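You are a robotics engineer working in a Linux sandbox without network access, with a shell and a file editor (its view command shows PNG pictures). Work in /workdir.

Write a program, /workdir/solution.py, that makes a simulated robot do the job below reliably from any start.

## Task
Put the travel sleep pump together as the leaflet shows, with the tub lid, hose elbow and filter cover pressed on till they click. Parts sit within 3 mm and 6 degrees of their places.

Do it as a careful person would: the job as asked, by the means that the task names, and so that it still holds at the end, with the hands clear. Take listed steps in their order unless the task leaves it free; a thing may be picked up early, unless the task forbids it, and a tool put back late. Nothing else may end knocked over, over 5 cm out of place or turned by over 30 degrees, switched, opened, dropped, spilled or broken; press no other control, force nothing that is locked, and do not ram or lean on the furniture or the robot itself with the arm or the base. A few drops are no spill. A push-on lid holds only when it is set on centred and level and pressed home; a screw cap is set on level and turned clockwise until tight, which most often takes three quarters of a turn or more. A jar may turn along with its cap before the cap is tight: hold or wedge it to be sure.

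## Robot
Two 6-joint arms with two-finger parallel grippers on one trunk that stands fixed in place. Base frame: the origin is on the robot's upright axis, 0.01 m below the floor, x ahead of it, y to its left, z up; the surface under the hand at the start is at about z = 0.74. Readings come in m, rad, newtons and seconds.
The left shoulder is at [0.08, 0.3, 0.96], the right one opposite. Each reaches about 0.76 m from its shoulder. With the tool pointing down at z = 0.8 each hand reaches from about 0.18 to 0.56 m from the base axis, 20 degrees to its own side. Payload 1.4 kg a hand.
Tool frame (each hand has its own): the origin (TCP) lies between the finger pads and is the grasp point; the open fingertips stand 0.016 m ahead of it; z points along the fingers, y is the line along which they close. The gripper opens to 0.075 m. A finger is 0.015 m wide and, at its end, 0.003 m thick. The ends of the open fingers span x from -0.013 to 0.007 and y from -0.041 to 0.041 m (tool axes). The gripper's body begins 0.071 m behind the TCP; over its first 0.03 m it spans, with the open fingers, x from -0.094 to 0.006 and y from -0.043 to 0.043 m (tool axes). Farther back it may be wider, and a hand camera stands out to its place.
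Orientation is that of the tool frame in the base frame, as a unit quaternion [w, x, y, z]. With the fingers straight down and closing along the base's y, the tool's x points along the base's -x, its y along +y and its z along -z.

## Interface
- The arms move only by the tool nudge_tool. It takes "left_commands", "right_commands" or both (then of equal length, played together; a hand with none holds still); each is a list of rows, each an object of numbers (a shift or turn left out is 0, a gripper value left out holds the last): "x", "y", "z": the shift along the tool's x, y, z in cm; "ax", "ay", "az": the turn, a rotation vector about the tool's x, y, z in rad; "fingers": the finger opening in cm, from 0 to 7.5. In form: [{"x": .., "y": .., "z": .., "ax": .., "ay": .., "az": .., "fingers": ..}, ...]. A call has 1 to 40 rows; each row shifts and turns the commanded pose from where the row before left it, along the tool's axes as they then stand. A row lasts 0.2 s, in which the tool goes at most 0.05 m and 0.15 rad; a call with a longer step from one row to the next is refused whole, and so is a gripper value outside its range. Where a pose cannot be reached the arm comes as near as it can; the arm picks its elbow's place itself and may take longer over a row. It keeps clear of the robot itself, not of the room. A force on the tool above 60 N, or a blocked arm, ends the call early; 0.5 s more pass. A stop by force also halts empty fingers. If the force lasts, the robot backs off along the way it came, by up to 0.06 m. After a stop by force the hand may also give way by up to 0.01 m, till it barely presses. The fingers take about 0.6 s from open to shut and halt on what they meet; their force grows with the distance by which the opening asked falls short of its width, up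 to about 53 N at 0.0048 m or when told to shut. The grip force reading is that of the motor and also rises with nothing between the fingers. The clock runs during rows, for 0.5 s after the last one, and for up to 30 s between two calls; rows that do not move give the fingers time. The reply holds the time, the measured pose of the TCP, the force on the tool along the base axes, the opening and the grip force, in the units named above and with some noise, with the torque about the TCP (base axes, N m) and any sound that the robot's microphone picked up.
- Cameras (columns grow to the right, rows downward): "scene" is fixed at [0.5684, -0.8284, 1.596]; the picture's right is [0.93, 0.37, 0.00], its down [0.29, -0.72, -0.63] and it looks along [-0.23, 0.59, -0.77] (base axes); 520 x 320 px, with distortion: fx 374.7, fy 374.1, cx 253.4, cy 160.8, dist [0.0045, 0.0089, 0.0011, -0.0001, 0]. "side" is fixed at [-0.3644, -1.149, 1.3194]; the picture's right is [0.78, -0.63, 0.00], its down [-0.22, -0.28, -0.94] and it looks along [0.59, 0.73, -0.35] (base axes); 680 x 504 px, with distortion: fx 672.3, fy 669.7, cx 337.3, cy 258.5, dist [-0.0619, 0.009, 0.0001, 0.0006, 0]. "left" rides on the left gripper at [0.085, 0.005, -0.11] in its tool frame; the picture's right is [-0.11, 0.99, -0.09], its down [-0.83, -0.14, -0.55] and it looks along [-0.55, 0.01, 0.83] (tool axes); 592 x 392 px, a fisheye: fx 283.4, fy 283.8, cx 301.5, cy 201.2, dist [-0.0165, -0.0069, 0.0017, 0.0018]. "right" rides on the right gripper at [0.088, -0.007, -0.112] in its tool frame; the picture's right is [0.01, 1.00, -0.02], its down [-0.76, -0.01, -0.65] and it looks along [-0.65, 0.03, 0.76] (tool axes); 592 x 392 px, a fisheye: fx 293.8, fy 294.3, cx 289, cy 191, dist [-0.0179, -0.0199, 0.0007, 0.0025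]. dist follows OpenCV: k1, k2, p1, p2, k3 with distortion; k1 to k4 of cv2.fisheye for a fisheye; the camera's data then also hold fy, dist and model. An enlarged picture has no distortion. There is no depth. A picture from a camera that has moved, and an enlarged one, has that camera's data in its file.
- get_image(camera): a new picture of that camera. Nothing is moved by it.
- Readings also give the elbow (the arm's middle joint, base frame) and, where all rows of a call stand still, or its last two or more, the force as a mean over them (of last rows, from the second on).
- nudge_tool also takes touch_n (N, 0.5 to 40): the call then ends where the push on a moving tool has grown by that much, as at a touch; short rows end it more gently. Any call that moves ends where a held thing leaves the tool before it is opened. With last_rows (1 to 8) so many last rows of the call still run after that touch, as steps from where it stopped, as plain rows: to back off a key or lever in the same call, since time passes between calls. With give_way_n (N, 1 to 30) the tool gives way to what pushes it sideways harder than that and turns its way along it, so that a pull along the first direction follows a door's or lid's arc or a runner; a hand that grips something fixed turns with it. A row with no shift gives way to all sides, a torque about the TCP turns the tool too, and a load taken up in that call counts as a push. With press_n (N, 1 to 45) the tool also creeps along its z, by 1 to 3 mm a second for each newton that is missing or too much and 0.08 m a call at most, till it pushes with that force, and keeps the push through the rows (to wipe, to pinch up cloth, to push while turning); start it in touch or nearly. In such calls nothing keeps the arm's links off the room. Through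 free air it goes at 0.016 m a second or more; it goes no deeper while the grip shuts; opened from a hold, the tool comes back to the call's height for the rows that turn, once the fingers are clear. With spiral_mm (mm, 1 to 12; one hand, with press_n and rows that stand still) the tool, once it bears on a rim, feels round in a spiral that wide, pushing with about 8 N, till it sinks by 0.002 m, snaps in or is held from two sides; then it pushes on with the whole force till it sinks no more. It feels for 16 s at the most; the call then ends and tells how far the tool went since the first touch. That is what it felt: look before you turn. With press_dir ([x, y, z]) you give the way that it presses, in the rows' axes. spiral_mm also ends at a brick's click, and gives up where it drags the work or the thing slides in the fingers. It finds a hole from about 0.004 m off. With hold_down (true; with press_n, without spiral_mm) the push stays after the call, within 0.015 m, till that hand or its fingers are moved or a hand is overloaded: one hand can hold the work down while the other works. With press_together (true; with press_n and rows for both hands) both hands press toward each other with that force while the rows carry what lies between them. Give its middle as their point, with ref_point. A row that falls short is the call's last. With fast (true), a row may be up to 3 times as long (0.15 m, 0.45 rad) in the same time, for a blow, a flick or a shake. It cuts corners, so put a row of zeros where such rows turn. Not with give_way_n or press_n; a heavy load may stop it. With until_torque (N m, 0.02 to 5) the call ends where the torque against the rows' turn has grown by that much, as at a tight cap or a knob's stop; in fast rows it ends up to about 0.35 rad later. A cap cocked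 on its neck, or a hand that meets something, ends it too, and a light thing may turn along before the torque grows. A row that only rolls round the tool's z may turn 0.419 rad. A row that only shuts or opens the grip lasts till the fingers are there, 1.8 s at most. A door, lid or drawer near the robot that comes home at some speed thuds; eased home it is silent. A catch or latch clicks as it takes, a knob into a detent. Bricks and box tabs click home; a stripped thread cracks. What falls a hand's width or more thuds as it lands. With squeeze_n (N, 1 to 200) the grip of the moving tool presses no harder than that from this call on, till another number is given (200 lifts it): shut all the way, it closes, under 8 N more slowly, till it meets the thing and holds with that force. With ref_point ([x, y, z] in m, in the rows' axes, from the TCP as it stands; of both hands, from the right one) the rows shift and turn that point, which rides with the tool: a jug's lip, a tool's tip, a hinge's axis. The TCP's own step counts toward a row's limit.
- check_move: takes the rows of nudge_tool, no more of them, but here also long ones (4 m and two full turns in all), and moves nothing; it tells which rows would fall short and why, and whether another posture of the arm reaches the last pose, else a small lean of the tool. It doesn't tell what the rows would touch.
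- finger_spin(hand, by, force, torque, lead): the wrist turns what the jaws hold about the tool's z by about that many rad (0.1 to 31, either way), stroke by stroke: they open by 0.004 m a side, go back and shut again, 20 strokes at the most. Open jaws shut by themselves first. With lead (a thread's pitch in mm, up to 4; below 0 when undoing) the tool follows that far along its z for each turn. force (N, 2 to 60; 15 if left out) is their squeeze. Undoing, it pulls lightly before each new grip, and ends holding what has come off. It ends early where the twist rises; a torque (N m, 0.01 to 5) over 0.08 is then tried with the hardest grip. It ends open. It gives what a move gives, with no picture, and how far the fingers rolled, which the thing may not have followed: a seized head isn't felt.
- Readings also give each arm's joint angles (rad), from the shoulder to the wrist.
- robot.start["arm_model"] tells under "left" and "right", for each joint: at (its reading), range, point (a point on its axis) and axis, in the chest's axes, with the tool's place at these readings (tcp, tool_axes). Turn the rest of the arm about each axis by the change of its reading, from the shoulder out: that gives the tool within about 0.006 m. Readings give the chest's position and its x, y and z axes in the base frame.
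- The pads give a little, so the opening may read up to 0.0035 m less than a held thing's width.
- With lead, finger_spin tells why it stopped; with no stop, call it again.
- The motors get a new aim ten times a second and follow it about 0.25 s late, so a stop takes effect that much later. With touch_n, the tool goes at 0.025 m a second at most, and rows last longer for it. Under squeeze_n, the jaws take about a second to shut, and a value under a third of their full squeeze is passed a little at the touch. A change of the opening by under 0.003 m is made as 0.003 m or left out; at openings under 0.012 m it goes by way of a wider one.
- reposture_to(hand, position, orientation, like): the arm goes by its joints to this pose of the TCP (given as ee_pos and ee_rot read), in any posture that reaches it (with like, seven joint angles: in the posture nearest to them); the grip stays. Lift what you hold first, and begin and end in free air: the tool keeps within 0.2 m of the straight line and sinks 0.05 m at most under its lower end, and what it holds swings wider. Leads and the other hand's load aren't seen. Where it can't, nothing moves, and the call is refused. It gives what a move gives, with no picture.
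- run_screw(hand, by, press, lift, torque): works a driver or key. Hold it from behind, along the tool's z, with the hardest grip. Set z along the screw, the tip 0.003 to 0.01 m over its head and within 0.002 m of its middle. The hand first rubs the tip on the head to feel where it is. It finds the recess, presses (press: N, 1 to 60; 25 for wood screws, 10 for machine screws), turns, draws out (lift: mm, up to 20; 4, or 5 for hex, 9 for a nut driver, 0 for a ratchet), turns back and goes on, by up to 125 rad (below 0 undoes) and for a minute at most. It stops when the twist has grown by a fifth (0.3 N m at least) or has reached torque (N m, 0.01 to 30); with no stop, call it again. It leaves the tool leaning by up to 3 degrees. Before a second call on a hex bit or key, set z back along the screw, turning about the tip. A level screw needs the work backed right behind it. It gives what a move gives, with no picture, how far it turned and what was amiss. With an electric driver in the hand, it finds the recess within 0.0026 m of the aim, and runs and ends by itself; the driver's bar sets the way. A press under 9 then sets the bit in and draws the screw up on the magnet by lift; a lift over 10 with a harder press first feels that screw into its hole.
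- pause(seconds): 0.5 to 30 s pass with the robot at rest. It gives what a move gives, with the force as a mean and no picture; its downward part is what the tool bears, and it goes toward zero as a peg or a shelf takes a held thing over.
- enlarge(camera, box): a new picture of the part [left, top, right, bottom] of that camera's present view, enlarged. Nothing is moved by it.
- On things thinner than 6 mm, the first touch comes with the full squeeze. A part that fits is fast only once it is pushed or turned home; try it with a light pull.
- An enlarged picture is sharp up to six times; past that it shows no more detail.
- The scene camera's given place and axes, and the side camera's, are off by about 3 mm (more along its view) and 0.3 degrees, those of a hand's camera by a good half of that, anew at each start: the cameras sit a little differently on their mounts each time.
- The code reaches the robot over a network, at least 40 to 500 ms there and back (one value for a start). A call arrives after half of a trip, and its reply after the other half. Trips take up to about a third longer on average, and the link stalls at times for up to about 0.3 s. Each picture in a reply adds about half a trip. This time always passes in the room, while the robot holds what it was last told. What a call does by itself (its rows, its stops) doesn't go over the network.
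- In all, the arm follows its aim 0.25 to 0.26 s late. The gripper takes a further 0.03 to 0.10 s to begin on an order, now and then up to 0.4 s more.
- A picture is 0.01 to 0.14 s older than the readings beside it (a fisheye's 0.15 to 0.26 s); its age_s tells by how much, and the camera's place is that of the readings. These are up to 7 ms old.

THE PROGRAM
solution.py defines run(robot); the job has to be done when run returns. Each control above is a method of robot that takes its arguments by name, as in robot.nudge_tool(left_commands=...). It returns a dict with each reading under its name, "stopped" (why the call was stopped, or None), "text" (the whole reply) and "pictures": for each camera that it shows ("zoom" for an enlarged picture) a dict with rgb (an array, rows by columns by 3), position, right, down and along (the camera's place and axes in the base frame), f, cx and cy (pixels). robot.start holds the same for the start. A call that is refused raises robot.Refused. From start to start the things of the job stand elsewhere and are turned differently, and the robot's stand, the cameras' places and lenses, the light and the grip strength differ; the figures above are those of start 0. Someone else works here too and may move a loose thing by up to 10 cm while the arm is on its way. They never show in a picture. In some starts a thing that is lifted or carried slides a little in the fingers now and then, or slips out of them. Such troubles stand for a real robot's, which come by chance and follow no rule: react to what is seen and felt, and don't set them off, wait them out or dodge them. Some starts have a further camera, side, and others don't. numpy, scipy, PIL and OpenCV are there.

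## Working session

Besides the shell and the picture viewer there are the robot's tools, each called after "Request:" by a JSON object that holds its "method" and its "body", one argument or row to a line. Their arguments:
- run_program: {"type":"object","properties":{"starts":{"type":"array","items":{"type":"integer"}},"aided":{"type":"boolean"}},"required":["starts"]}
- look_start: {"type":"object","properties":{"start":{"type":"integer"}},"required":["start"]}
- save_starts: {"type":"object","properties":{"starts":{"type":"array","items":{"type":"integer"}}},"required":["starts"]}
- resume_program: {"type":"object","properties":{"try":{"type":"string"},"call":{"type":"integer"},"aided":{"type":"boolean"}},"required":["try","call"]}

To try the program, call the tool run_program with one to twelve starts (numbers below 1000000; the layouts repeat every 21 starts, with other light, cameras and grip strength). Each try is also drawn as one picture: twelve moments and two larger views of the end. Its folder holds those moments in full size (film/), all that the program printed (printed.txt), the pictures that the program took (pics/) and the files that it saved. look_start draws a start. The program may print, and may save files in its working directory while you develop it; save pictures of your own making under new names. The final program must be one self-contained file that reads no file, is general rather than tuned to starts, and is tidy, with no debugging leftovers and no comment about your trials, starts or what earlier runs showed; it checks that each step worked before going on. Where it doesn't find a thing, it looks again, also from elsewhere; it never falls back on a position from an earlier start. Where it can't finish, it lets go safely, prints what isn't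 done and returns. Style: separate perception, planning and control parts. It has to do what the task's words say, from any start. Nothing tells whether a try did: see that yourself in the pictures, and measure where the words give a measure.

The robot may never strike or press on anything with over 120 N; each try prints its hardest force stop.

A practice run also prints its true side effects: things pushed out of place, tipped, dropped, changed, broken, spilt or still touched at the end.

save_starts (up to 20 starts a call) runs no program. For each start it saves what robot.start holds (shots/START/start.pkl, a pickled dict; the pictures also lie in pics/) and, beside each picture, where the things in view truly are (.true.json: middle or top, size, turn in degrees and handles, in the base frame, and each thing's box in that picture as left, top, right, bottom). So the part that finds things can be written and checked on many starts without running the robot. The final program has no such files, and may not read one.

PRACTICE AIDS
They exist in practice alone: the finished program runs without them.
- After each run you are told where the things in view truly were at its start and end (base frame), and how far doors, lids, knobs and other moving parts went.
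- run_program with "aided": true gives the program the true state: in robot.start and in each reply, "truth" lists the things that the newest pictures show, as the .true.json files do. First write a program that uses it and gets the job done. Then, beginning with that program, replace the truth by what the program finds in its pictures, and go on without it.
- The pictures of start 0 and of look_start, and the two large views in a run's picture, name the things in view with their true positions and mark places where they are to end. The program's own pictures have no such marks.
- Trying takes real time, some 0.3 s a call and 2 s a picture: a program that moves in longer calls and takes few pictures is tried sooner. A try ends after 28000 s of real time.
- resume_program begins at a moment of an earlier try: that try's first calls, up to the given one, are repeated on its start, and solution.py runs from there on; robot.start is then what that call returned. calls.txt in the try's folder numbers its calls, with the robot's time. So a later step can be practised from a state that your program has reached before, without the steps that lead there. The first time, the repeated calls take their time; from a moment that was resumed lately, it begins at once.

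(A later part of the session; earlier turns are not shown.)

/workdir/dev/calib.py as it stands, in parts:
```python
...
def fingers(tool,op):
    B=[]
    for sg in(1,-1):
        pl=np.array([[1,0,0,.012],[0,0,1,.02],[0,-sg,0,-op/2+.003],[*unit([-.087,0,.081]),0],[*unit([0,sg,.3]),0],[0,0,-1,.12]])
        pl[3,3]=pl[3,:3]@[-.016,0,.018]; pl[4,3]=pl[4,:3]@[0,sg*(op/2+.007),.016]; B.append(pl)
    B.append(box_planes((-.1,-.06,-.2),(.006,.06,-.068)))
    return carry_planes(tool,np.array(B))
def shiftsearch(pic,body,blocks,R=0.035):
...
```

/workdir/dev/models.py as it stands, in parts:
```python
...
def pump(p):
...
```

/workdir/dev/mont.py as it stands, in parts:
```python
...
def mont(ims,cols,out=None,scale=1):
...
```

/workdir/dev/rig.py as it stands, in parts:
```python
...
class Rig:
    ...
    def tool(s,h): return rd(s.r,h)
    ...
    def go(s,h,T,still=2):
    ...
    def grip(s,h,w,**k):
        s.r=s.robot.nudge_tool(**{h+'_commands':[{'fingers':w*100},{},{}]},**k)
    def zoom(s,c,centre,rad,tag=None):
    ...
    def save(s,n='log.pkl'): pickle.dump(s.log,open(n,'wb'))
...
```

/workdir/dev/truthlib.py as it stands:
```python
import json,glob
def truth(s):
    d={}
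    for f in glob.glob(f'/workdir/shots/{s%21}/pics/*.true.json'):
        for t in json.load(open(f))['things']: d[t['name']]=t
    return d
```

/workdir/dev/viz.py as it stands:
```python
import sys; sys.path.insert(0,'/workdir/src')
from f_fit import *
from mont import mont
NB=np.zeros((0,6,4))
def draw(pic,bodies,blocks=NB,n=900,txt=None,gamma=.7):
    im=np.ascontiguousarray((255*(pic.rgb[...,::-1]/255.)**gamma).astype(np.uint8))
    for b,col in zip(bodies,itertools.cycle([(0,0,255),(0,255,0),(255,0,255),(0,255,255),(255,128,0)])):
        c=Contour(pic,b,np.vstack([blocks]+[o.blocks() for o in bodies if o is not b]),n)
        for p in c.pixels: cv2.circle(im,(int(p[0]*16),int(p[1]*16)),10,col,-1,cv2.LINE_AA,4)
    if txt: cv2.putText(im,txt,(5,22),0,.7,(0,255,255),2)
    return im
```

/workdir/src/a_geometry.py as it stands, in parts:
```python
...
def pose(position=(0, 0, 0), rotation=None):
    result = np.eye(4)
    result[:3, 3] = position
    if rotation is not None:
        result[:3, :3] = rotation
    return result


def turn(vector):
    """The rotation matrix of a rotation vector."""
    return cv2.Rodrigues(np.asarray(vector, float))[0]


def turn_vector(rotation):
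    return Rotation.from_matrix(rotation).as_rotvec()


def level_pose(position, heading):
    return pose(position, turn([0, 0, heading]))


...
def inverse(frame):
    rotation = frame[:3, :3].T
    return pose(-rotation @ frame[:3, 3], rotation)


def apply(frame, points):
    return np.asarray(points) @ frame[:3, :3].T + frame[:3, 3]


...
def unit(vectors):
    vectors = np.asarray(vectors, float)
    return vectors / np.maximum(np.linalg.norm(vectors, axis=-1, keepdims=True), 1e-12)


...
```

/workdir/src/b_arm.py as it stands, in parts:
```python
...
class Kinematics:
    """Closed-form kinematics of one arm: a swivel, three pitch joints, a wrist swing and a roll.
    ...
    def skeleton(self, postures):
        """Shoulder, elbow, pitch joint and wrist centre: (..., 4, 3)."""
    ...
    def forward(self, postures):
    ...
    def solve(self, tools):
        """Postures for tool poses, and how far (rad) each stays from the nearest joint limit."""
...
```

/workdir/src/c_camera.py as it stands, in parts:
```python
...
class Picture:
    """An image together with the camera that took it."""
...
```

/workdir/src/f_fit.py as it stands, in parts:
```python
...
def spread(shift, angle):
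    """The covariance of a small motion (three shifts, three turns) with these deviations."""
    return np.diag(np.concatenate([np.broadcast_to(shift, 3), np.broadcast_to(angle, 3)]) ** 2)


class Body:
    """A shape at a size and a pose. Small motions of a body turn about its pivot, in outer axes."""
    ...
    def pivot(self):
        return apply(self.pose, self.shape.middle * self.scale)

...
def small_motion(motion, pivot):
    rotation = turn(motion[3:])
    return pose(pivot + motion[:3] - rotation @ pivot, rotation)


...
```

View /workdir/view/a.png

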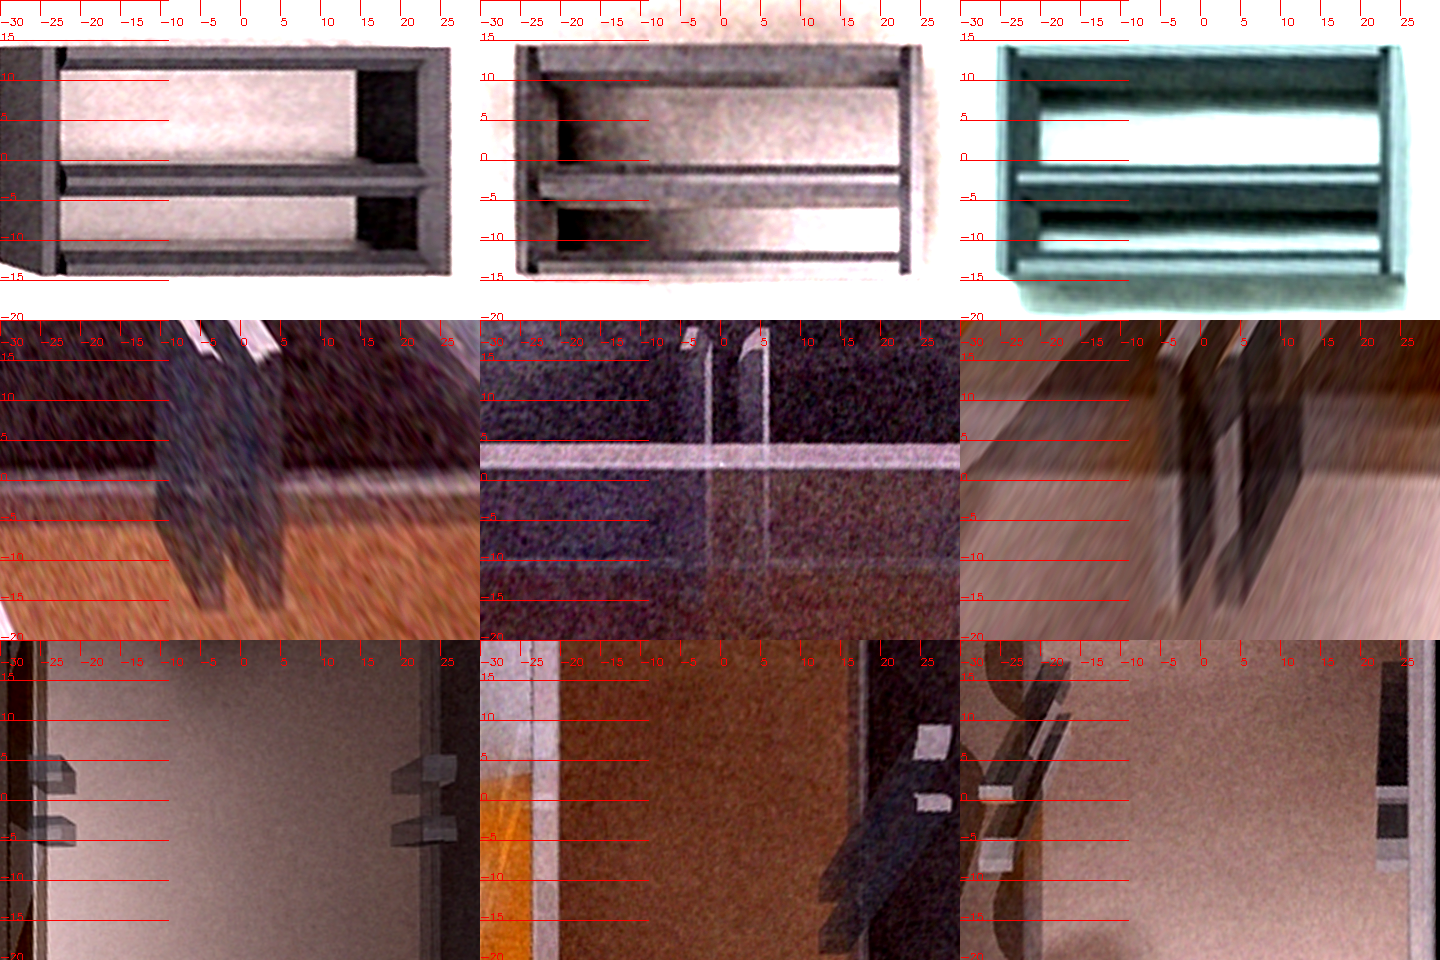

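Request:
{"method": "run_program", "body": {
  "starts": [3,10,12],
  "aided": true
}}

```text
start 3: the program ran to its end; ended at 193 s after 137 calls; force stops 0; side effects: none; picture: runs/008_start3/film.png
truly, at the start (base frame, m): travel sleep pump middle [0.429, -0.042, 0.768], turned 176.0 degrees; water tub middle [0.408, 0.198, 0.759], turned 93.0 degrees; baffle middle [0.595, 0.247, 0.754], turned -8.0 degrees; tub seal middle [0.509, 0.292, 0.741], turned 68.0 degrees; pleated filter middle [0.502, -0.341, 0.744], turned -13.0 degrees; coarse filter middle [0.604, -0.253, 0.744], turned 94.0 degrees; tub lid middle [0.587, 0.155, 0.756], turned 70.0 degrees; hose elbow middle [0.651, -0.368, 0.741], turned -30.0 degrees; filter cover middle [0.49, -0.237, 0.746], turned -101.0 degrees; parts board middle [0.546, 0.229, 0.731], turned -108.0 degrees
truly, at the end (base frame, m): travel sleep pump middle [0.429, -0.042, 0.768], turned 176.0 degrees; water tub middle [0.408, 0.198, 0.759], turned 93.0 degrees; baffle middle [0.595, 0.247, 0.754], turned -8.0 degrees; tub seal middle [0.509, 0.292, 0.741], turned 68.0 degrees; pleated filter middle [0.502, -0.341, 0.744], turned -13.0 degrees; coarse filter middle [0.604, -0.253, 0.744], turned 94.0 degrees; tub lid middle [0.587, 0.155, 0.756], turned 70.0 degrees; hose elbow middle [0.651, -0.368, 0.741], turned -30.0 degrees; filter cover middle [0.49, -0.237, 0.746], turned -101.0 degrees; parts board middle [0.593, -0.279, 0.729], turned -87.0 degrees; parts board middle [0.546, 0.229, 0.731], turned -108.0 degrees
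STOP stopped in row 7 (left hand): the arm was blocked (forearm on something outside); the commanded pose is now the measured one
STOP stopped in row 19 (left hand): the arm was blocked (forearm on something outside); the commanded pose is now the measured one

start 10: the program ran to its end; ended at 182 s after 137 calls; force stops 0; side effects: none; picture: runs/008_start10/film.png
truly, at the start (base frame, m): travel sleep pump middle [0.453, -0.012, 0.764], turned 140.0 degrees; water tub middle [0.357, -0.358, 0.754], turned 105.0 degrees; baffle middle [0.498, 0.151, 0.751], turned 101.0 degrees; tub seal middle [0.628, 0.121, 0.739], turned 74.0 degrees; pleated filter middle [0.563, -0.245, 0.742], turned -90.0 degrees; coarse filter middle [0.391, -0.281, 0.742], turned -67.0 degrees; tub lid middle [0.528, 0.245, 0.752], turned -61.0 degrees; hose elbow middle [0.62, -0.243, 0.737], turned 21.0 degrees; filter cover middle [0.452, -0.332, 0.743], turned -42.0 degrees; parts board middle [0.491, -0.282, 0.729], turned 90.0 degrees
truly, at the end (base frame, m): travel sleep pump middle [0.453, -0.012, 0.764], turned 140.0 degrees; water tub middle [0.357, -0.358, 0.754], turned 105.0 degrees; baffle middle [0.498, 0.151, 0.751], turned 101.0 degrees; tub seal middle [0.628, 0.121, 0.739], turned 74.0 degrees; pleated filter middle [0.563, -0.245, 0.742], turned -90.0 degrees; coarse filter middle [0.391, -0.281, 0.742], turned -67.0 degrees; tub lid middle [0.528, 0.245, 0.752], turned -61.0 degrees; hose elbow middle [0.62, -0.243, 0.737], turned 21.0 degrees; filter cover middle [0.452, -0.332, 0.743], turned -42.0 degrees; parts board middle [0.491, -0.282, 0.729], turned 90.0 degrees; parts board middle [0.585, 0.179, 0.73], turned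 74.0 degrees

start 12: the program ran to its end; ended at 192 s after 137 calls; force stops 0; side effects: none; picture: runs/008_start12/film.png
truly, at the start (base frame, m): travel sleep pump middle [0.5, 0.021, 0.779], turned 163.0 degrees; water tub middle [0.587, -0.25, 0.77], turned 31.0 degrees; baffle middle [0.516, -0.284, 0.766], turned 104.0 degrees; tub seal middle [0.414, -0.295, 0.754], turned -88.0 degrees; pleated filter middle [0.512, 0.254, 0.756], turned -60.0 degrees; coarse filter middle [0.576, 0.218, 0.756], turned -88.0 degrees; tub lid middle [0.529, -0.375, 0.768], turned -126.0 degrees; hose elbow middle [0.707, 0.237, 0.754], turned 77.0 degrees; filter cover middle [0.481, 0.33, 0.758], turned 145.0 degrees; parts board middle [0.476, -0.339, 0.744], turned -88.0 degrees; parts board middle [0.609, 0.3, 0.742], turned -81.0 degrees
truly, at the end (base frame, m): travel sleep pump middle [0.5, 0.021, 0.779], turned 163.0 degrees; water tub middle [0.587, -0.25, 0.77], turned 31.0 degrees; baffle middle [0.516, -0.284, 0.766], turned 104.0 degrees; tub seal middle [0.414, -0.295, 0.754], turned -88.0 degrees; pleated filter middle [0.512, 0.254, 0.756], turned -60.0 degrees; coarse filter middle [0.576, 0.218, 0.756], turned -88.0 degrees; tub lid middle [0.529, -0.375, 0.768], turned -126.0 degrees; hose elbow middle [0.707, 0.237, 0.754], turned 77.0 degrees; filter cover middle [0.481, 0.33, 0.758], turned 145.0 degrees; parts board middle [0.476, -0.339, 0.744], turned -88.0 degrees; parts board middle [0.609, 0.3, 0.742], turned -81.0 degrees
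```

```bash
cd /workdir; grep -n -i 'stop\|block' runs/008_start3/calls.txt | head; head -3 runs/008_start3/calls.txt; ls runs/008_start3/film; python3 - <<'E'
import sys; sys.path.insert(0,'/workdir/dev')
from calib import *
L=pickle.load(open('runs/008_start10/log.pkl','rb'))
g=lambda l:(255*(l['pic']['rgb'][...,::-1]/255.)**.55).astype(np.uint8)
A=[l for l in L if l['tag']=='grip']; S=[l for l in L if l['tag']=='self']
import glob
mont([g(l) for l in [A[0],A[4],A[8],A[12],S[0]]]+[sorted(glob.glob('runs/008_start3/film/*'))[6]],3,'view/a.png',.8)
E
```

```text
1 1.9 s nudge_tool
2 4.1 s nudge_tool
3 4.2 s enlarge
00_0s.png
01_15s.png
02_33s.png
03_46s.png
04_58s.png
05_79s.png
06_91s.png
07_113s.png
08_129s.png
09_148s.png
10_180s.png
11_193s.png
```

View /workdir/view/a.png

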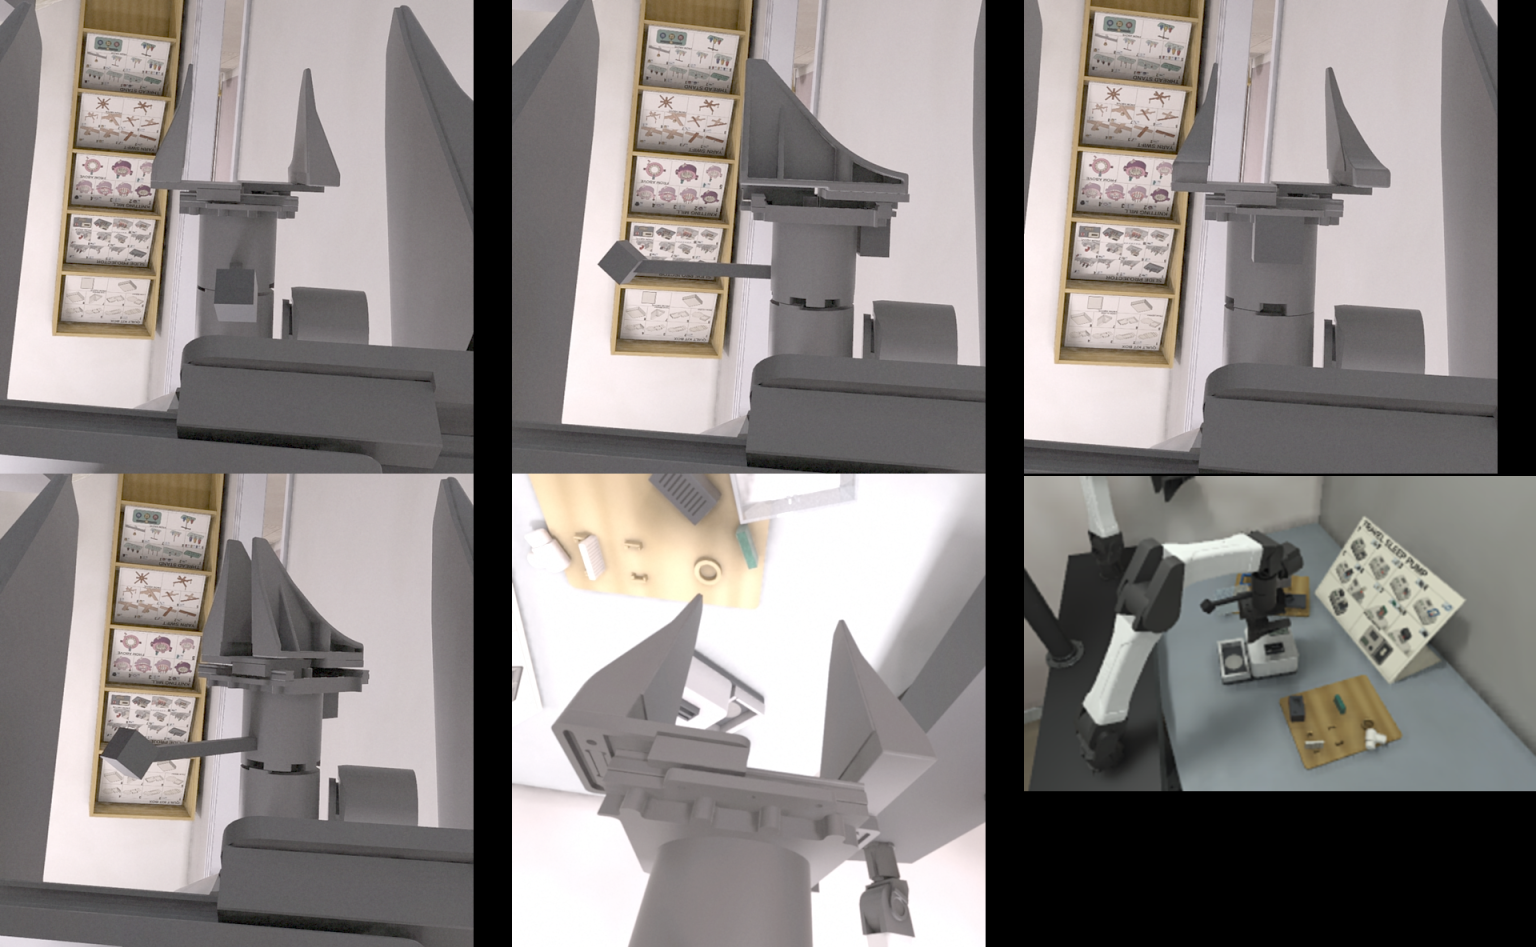

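```bash
cd /workdir; export OPENBLAS_NUM_THREADS=1
cat > dev/kin1.py <<'E'
import sys; sys.path.insert(0,'/workdir/dev')
from calib import *
p,_=pickle.load(open('dev/cal_pump.pkl','rb'))
for k in 'plh b0 w0 top lz kh hz wh wih dz vz'.split(): p[k]-=1.3
sh=pump(p); out={}
for st,sc in((3,1.0143),(10,.9247),(12,.9658)):
    t=truth(st)['travel sleep pump']; P=level_pose([*t['centre'][:2],t['foot_top_z'][0]],t['yaw']*DEG); O=[]
    for l in pickle.load(open(f'runs/008_start{st}/log.pkl','rb')):
        if l['tag']!='pump':continue
        pic=Picture(l['pic']); h=l['cam']; bl=fingers(l['tool'][h],.075) if 'r' in l else NB
        f=Fit([(pic,shiftsearch(pic,Body(sh,sc,P),bl,.06),bl)],spread(.005,3*DEG)); f=Fit([(pic,f.body,bl)],spread(.003,1*DEG),count=600)
        true=P@inverse(f.body.pose)@pic.pose
        O.append(dict(h=h,cam=pic.pose,rel=inverse(pic.pose)@f.body.pose,sup=f.support,info=f.information,pivot=f.body.pivot(),r=l.get('r'),tool=l['tool'].get(h),cmd=l.get('cmd'),true=true))
    out[st]=(P,O); print(st,np.round([o['sup'] for o in O],2))
pickle.dump(out,open('dev/kin.pkl','wb'))
for o in out[10][1][:30:2]:
    if o['r']:
        T=o['true']@inverse(o['cam'])@o['tool']; print(o['h'],np.round((T-o['tool'])[:3,3]*1e3,1),np.round(turn_vector(T[:3,:3]@o['tool'][:3,:3].T)/DEG,2),np.round(np.delete(o['r'][o['h']+'_joint angles'],2),2),np.round((o['tool']-o['cmd'])[:3,3]*1e3,1))
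E
python3 dev/kin1.py
```

```text
3 [0.87 0.76 0.79 0.85 0.81 0.82 0.81 0.8  0.85 0.84 0.81 0.82 0.87 0.87 0.79 0.8  0.84 0.83 0.77 0.75 0.85 0.86 0.86 0.88 0.85 0.82 0.84 0.84 0.85 0.83 0.86 0.87 0.89 0.85 0.84 0.85 0.91 0.9  0.83
 0.85 0.86 0.82 0.85 0.88 0.89 0.86 0.83 0.82 0.88 0.83]
10 [0.79 0.77 0.84 0.84 0.81 0.82 0.86 0.81 0.83 0.83 0.86 0.89 0.87 0.86 0.87 0.86 0.91 0.87 0.88 0.86 0.82 0.89 0.91 0.85 0.81 0.82 0.77 0.82 0.78 0.73 0.82 0.81 0.8  0.78 0.76 0.7  0.71 0.82 0.76
 0.69 0.8  0.83 0.71 0.7  0.77 0.78 0.73 0.71 0.75 0.81]
12 [0.86 0.75 0.87 0.87 0.86 0.85 0.82 0.88 0.89 0.88 0.89 0.83 0.85 0.85 0.84 0.83 0.84 0.89 0.89 0.91 0.88 0.93 0.86 0.89 0.84 0.88 0.86 0.86 0.86 0.84 0.86 0.88 0.84 0.77 0.76 0.84 0.83 0.84 0.75
 0.8  0.83 0.83 0.75 0.84 0.87 0.87 0.82 0.83 0.78 0.84]
left [2.3 1.  1.6] [-2.79  2.06 -0.18] [ 0.05  0.65  1.22  1.37  1.29 -0.17] [-1.3  1.   1.2]
left [ 0.2  2.5 -0.2] [-1.28  2.73 -0.75] [ 0.3   0.39  1.31  1.3   1.22 -0.08] [-0.1 -0.  -0.3]
left [ 0.7  6.2 -8.2] [ 1.17  3.74 -1.62] [ 0.72 -0.01  1.7   1.06  1.88 -0.04] [ 0.4 -0.5 -0.6]
left [ -2.2   6.2 -11.3] [ 1.2   3.82 -0.7 ] [ 0.8   0.09  1.74  1.17  1.85 -1.69] [-0.6 -0.3  0. ]
left [ -1.3   4.8 -15.1] [ 1.27  3.43 -1.79] [ 0.7   0.07  2.15  0.43  1.82 -1.95] [-0.2  1.2  0.2]
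left [  2.3   5.9 -14.3] [ 2.47  2.34 -2.11] [ 0.77  0.41  1.58  0.37  1.68 -1.36] [ 0.8 -0.4  1.4]
left [ -2.8   5.6 -11.1] [ 0.43  3.85 -0.64] [ 0.67  0.4   1.25  1.36  1.83 -1.86] [-0.2  0.3  1.2]
left [  6.1   8.2 -17.6] [ 3.14  3.43 -1.33] [ 1.03  0.87  0.85  1.09  2.17 -1.46] [-1.2  0.6  2.1]
left [ 3.2  9.  -9.3] [ 1.57  4.2  -0.81] [ 0.86  0.39  1.28  1.32  2.15 -0.13] [-0.1  0.9 -0.4]
left [-2.1  5.8 -4.3] [-0.15  3.12 -0.83] [0.52 0.14 1.47 1.36 1.4  1.53] [ 0.2 -0.2 -0.4]
left [ -2.4  11.3 -13.8] [ 0.97  2.57 -1.9 ] [0.52 0.27 1.79 0.41 1.6  1.92] [-1.7  0.8 -0.4]
left [-0.7  5.3 -8.8] [ 1.38  2.95 -1.48] [ 0.68 -0.14  2.17  0.59  1.57 -0.75] [-0.8  1.  -0.2]
right [-1.6  3.9  5.6] [ 1.33  2.49 -2.15] [-0.25  0.21  1.56  1.36  1.35 -0.1 ] [-1.3 -0.1 -0.1]
right [-4.  -2.9  2.1] [ 0.28  3.16 -1.87] [0.19 0.06 1.69 1.16 1.18 0.29] [-0.   0.5  0.8]
```

```bash
cd /workdir; export OPENBLAS_NUM_THREADS=1; cat > dev/kin2.py <<'E'
import sys,copy; sys.path.insert(0,'/workdir/dev')
from calib import *
out=pickle.load(open('dev/kin.pkl','rb'))
def axes(k,q):
    S=k.skeleton(q); T=k.forward(q); side=np.array([-np.sin(q[0]),np.cos(q[0]),0])
    a5=-np.cross(side,unit(S[3]-S[2]))
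    return np.array([UP,side,side,side,a5,T[:3,2]]),np.array([k.foot,S[0],S[1],S[2],S[3],S[3]]),S,T
def torque(k,q):
    A,Pn,S,T=axes(k,q)
    ms=[(1,1.47,(S[0]+S[1])/2),(2,.98,(S[1]+S[2])/2),(3,.47,S[3]*.8+S[2]*.2-A[4]*.05),(4,.4,apply(T,[-.044,0,-.16])),(5,.6,apply(T,[-.042,0,-.09]))]
    return np.array([sum(np.dot(np.cross(c-Pn[j],[0,0,-9.8*m]),A[j]) for i,m,c in ms if i>=j) for j in range(6)])
groups=dict(off=(6,.04),mount=(6,[.002]*3+[.003]*3),comp=(6,[.001,.005,.005,.02,.02,.02]),back=(6,.01),base=(6,[.002]*3+[.01]*3),length=(3,.003),scale=(6,.02),tool=(6,[.003]*3+[.02]*3),sin=(12,.01))
def run(O,k,P,use,verbose=False):
    Q=[k.solve(o['tool'])[0] for o in O]; tq=[torque(k,q) for q in Q]
    sd=np.concatenate([np.broadcast_to(groups[u][1],groups[u][0]) for u in use])
    def errs(x):
        p={u:np.zeros(g[0]) for u,g in groups.items()}; i=0
        for u in use: p[u]=(x*sd)[i:i+groups[u][0]]; i+=groups[u][0]
        kk=copy.copy(k); kk.lengths=k.lengths+p['length']
        q=np.array(Q);t=np.array(tq)
        T=small_motion(p['base'],k.foot)@kk.forward(q+p['off']+p['comp']*t+p['back']*np.tanh(t/.1)+p['scale']*(q-q.mean(0))+p['sin'][:6]*np.sin(q)+p['sin'][6:]*np.cos(q))@small_motion(p['tool'],k.wrist)
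        E=[]
        for o,t in zip(O,T):
            B=t@inverse(o['tool'])@o['cam']@small_motion(p['mount'],np.zeros(3))@o['rel']
            E.append(np.r_[apply(B,[0,0,.05])-apply(P,[0,0,.05]),turn_vector(B[:3,:3]@P[:3,:3].T)])
        return np.array(E),p
    r=optimize.least_squares(lambda x:np.r_[(errs(x)[0]/([.001]*3+[.003]*3)).ravel(),x],np.zeros(len(sd)))
    E,p=errs(r.x)
    if verbose: print({u:np.round(p[u]*1e3,1).tolist() for u in use})
    return '%.2fmm %.2f°'%(np.sqrt((E[:,:3]**2).sum(1).mean())*1e3,np.sqrt((E[:,3:]**2).sum(1).mean())/DEG)
if __name__=='__main__':
  for use in (['off'],['off','mount'],['off','mount','comp'],['off','mount','comp','base'],['off','mount','comp','base','back'],['off','mount','comp','base','scale'],['off','mount','comp','base','tool'],['off','mount','comp','base','length'],['off','mount','comp','base','back','scale','tool','length','sin']):
    R=[]
    for st,(P,O) in out.items():
        d=pickle.load(open(f'shots/{st}/start.pkl','rb'))
        for h in('left','right'):
            k=Kinematics(d['arm_model'][h],np.array(d['chest position']))
            R.append(run([o for o in O if o['h']==h],k,P,use,use[-1]=='back'))
    print(use,R)
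E
python3 dev/kin2.py
```

```text
['off'] ['6.28mm 0.47°', '5.25mm 0.52°', '4.28mm 0.43°', '5.33mm 0.51°', '2.37mm 0.44°', '4.92mm 0.47°']
['off', 'mount'] ['4.85mm 0.50°', '4.49mm 0.52°', '3.60mm 0.42°', '4.69mm 0.49°', '2.14mm 0.40°', '3.14mm 0.49°']
['off', 'mount', 'comp'] ['3.58mm 0.54°', '3.23mm 0.50°', '2.56mm 0.42°', '3.49mm 0.49°', '1.98mm 0.38°', '2.19mm 0.46°']
['off', 'mount', 'comp', 'base'] ['1.35mm 0.25°', '1.20mm 0.25°', '1.12mm 0.22°', '1.20mm 0.25°', '1.22mm 0.22°', '1.05mm 0.20°']
{'off': [-16.6, 15.9, -4.8, 70.1, 42.7, 42.0], 'mount': [0.2, -2.3, 3.4, -1.6, -0.5, 0.1], 'comp': [0.0, 0.1, -1.5, 5.7, 5.2, 0.0], 'base': [13.1, -0.8, -2.8, -6.3, -11.9, -1.0], 'back': [0.0, 1.0, -0.3, 1.8, 3.4, 0.1]}
{'off': [-7.6, 8.0, -15.0, 60.7, 28.8, -22.2], 'mount': [0.3, -2.2, 1.2, -0.6, 0.9, 0.5], 'comp': [0.0, 0.7, 2.8, 4.1, 16.7, 0.4], 'base': [10.6, -1.9, -4.4, 1.0, -19.0, -0.5], 'back': [0.0, 0.5, -0.9, 1.4, 0.3, 1.1]}
{'off': [18.9, 17.4, 3.3, 39.0, -52.9, 28.8], 'mount': [0.7, 1.4, 2.4, 0.4, -0.5, -0.5], 'comp': [-0.0, 0.1, 1.4, 2.3, 5.5, -0.3], 'base': [8.0, 1.5, -1.7, 3.3, -24.4, 1.2], 'back': [0.0, 1.1, 0.2, 0.8, 1.5, -0.8]}
{'off': [-5.7, -5.0, -9.5, 45.7, 12.7, 32.2], 'mount': [0.6, -1.3, -3.5, -1.6, 1.4, 1.4], 'comp': [0.0, 0.8, 3.3, 7.8, 10.8, 0.6], 'base': [11.4, -1.6, -1.4, 1.0, -8.0, -0.4], 'back': [-0.0, -0.3, -0.6, 0.4, 2.2, 1.5]}
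{'off': [13.1, 13.5, -9.1, 32.5, -39.6, -32.7], 'mount': [0.7, -2.4, 2.3, 1.0, -1.9, -2.1], 'comp': [0.0, 0.4, 1.2, 3.7, 13.3, -1.7], 'base': [3.5, 3.7, -0.9, 1.8, -16.5, 0.8], 'back': [0.0, 0.8, -0.6, 1.1, 2.0, -4.2]}
{'off': [10.4, -5.2, -2.6, -37.0, -13.9, -9.4], 'mount': [-1.3, -0.9, -2.1, 1.2, 1.8, 1.6], 'comp': [0.0, 1.1, 1.8, 4.8, -0.2, 3.9], 'base': [-7.1, -0.5, -1.2, -2.2, -16.2, 0.6], 'back': [0.0, 1.1, -0.2, -0.9, 3.9, 9.7]}
['off', 'mount', 'comp', 'base', 'back'] ['1.28mm 0.24°', '1.16mm 0.25°', '1.11mm 0.22°', '1.18mm 0.25°', '1.21mm 0.22°', '0.95mm 0.18°']
['off', 'mount', 'comp', 'base', 'scale'] ['1.27mm 0.22°', '1.05mm 0.24°', '1.05mm 0.22°', '1.14mm 0.24°', '1.15mm 0.21°', '1.01mm 0.18°']
['off', 'mount', 'comp', 'base', 'tool'] ['1.35mm 0.25°', '1.20mm 0.25°', '1.12mm 0.22°', '1.20mm 0.25°', '1.21mm 0.22°', '1.05mm 0.20°']
['off', 'mount', 'comp', 'base', 'length'] ['1.33mm 0.24°', '1.16mm 0.25°', '1.10mm 0.21°', '1.21mm 0.25°', '1.21mm 0.22°', '1.05mm 0.19°']
['off', 'mount', 'comp', 'base', 'back', 'scale', 'tool', 'length', 'sin'] ['1.10mm 0.21°', '1.00mm 0.23°', '1.02mm 0.20°', '1.08mm 0.23°', '1.07mm 0.20°', '0.84mm 0.17°']
```

```bash
cd /workdir; export OPENBLAS_NUM_THREADS=1; cat > dev/kin3.py <<'E'
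from kin2 import *
groups['base']=(6,[.015]*3+[.01]*3); groups['shift']=(0,0)
for bs,use in (([.015]*3+[1e-5]*3,['off','base']),([.015]*3+[1e-5]*3,['off','mount','base']),([.015]*3+[1e-5]*3,['off','mount','comp','base']),([.015]*3+[.01]*3,['off','mount','comp','base']),([.015]*3+[1e-5]*3,['off','mount','comp','base','back']),([.015]*3+[.01]*3,['off','mount','comp','base','back','scale','tool','length','sin'])):
    R=[];groups['base']=(6,bs)
    for st,(P,O) in out.items():
        d=pickle.load(open(f'shots/{st}/start.pkl','rb'))
        for h in('left','right'):
            k=Kinematics(d['arm_model'][h],np.array(d['chest position']))
            R.append(run([o for o in O if o['h']==h],k,P,use,use[-1]=='back'))
    print(bs[-1],use,R)
E
python3 dev/kin3.py
```

```text
1e-05 ['off', 'base'] ['1.83mm 0.35°', '2.45mm 0.48°', '3.69mm 0.44°', '3.87mm 0.38°', '1.89mm 0.41°', '3.12mm 0.40°']
1e-05 ['off', 'mount', 'base'] ['1.60mm 0.31°', '2.19mm 0.48°', '2.40mm 0.41°', '1.48mm 0.37°', '1.84mm 0.37°', '1.98mm 0.35°']
1e-05 ['off', 'mount', 'comp', 'base'] ['1.38mm 0.29°', '1.68mm 0.39°', '2.05mm 0.38°', '1.24mm 0.27°', '1.70mm 0.35°', '1.64mm 0.32°']
0.01 ['off', 'mount', 'comp', 'base'] ['1.26mm 0.24°', '1.05mm 0.24°', '1.03mm 0.22°', '1.12mm 0.25°', '1.22mm 0.22°', '1.04mm 0.19°']
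{'off': [-17.9, -3.0, 2.0, 74.7, 43.9, 42.2], 'mount': [0.2, -0.9, 1.9, -1.9, -0.8, -0.1], 'comp': [0.0, 0.3, -2.7, 5.9, -12.3, -1.4], 'base': [15.0, -1.8, -5.7, -0.0, -0.0, -0.0], 'back': [-0.0, -0.2, 0.1, 1.2, 2.7, -3.6]}
{'off': [-10.1, -15.2, -18.9, 73.2, 22.5, -25.6], 'mount': [0.5, -0.7, -1.0, -0.7, 1.1, 0.4], 'comp': [0.0, 1.4, 2.1, 2.8, -19.4, 2.9], 'base': [11.5, -0.2, -9.5, -0.0, -0.0, -0.0], 'back': [-0.0, -1.0, -1.2, 1.4, 1.1, 7.2]}
{'off': [24.9, -8.3, -3.1, 47.3, -41.8, 37.3], 'mount': [-0.1, 3.6, 0.9, 0.9, -0.8, -0.7], 'comp': [0.0, 0.5, 2.4, 2.2, -16.9, -7.2], 'base': [8.3, -2.1, -6.3, 0.0, -0.0, 0.0], 'back': [-0.0, -0.5, -0.2, 0.8, 1.1, -17.9]}
{'off': [-6.1, -17.0, -5.1, 49.8, 11.2, 31.5], 'mount': [0.7, -0.2, -4.7, -1.8, 1.3, 1.3], 'comp': [0.0, 1.1, 2.4, 7.5, 0.8, 0.5], 'base': [12.9, -1.0, -3.7, -0.0, -0.0, -0.0], 'back': [-0.0, -1.1, -0.3, 0.3, 1.6, 1.3]}
{'off': [16.2, -0.2, -1.5, 34.9, -33.7, -28.2], 'mount': [0.4, -1.6, 1.5, 0.5, -1.8, -1.8], 'comp': [0.0, 0.7, -1.0, 4.9, -3.3, -3.1], 'base': [3.2, 2.4, -1.9, 0.0, -0.0, 0.0], 'back': [-0.0, -0.0, -0.1, 1.0, 1.1, -7.6]}
{'off': [7.5, -15.7, -11.2, -35.8, -20.0, -15.4], 'mount': [-0.9, -0.2, -3.0, 1.7, 2.2, 1.7], 'comp': [-0.0, 1.2, 2.7, 5.3, -14.2, 5.5], 'base': [-8.3, 1.0, -1.7, -0.0, -0.0, 0.0], 'back': [-0.0, 2.1, -0.7, -1.5, 3.0, 13.6]}
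1e-05 ['off', 'mount', 'comp', 'base', 'back'] ['1.31mm 0.29°', '1.65mm 0.39°', '2.04mm 0.37°', '1.23mm 0.27°', '1.69mm 0.35°', '1.55mm 0.30°']
0.01 ['off', 'mount', 'comp', 'base', 'back', 'scale', 'tool', 'length', 'sin'] ['0.92mm 0.21°', '0.92mm 0.22°', '0.94mm 0.20°', '1.00mm 0.22°', '1.06mm 0.20°', '0.82mm 0.16°']
```

```bash
cd /workdir
cat > solution.py <<'E'
import sys; sys.path.insert(0,'/workdir/dev')
from rig import *
def run(robot):
    g=Rig(robot); D=np.diag([-1,1,-1.])
    for h,sg in(('left',1),('right',-1)):
        g.go(h,pose([0.33,sg*0.3,0.97],D),3)
        for op in(.075,.03):
            g.grip(h,op); g.r=robot.pause(seconds=.5)
            g.zoom(h,apply(g.tool(h),[0,0,0.005]),op/2+.022,'self')
        g.grip(h,.075)
    y=g.truth['travel sleep pump']['centre'][1]
    h='right' if y<0.02 else 'left'
    g.go(h,pose([0.48,y*1.2,0.97],turn([0,-.75,0])@D),3)
    g.zoom(h,[.8,y*1.5,.85],.24,'leafw')
    if 'leaflet' in g.truth: g.zoom(h,g.truth['leaflet']['centre'],.19,'leaf')
    g.save()
E
```

```text
(no output)
```

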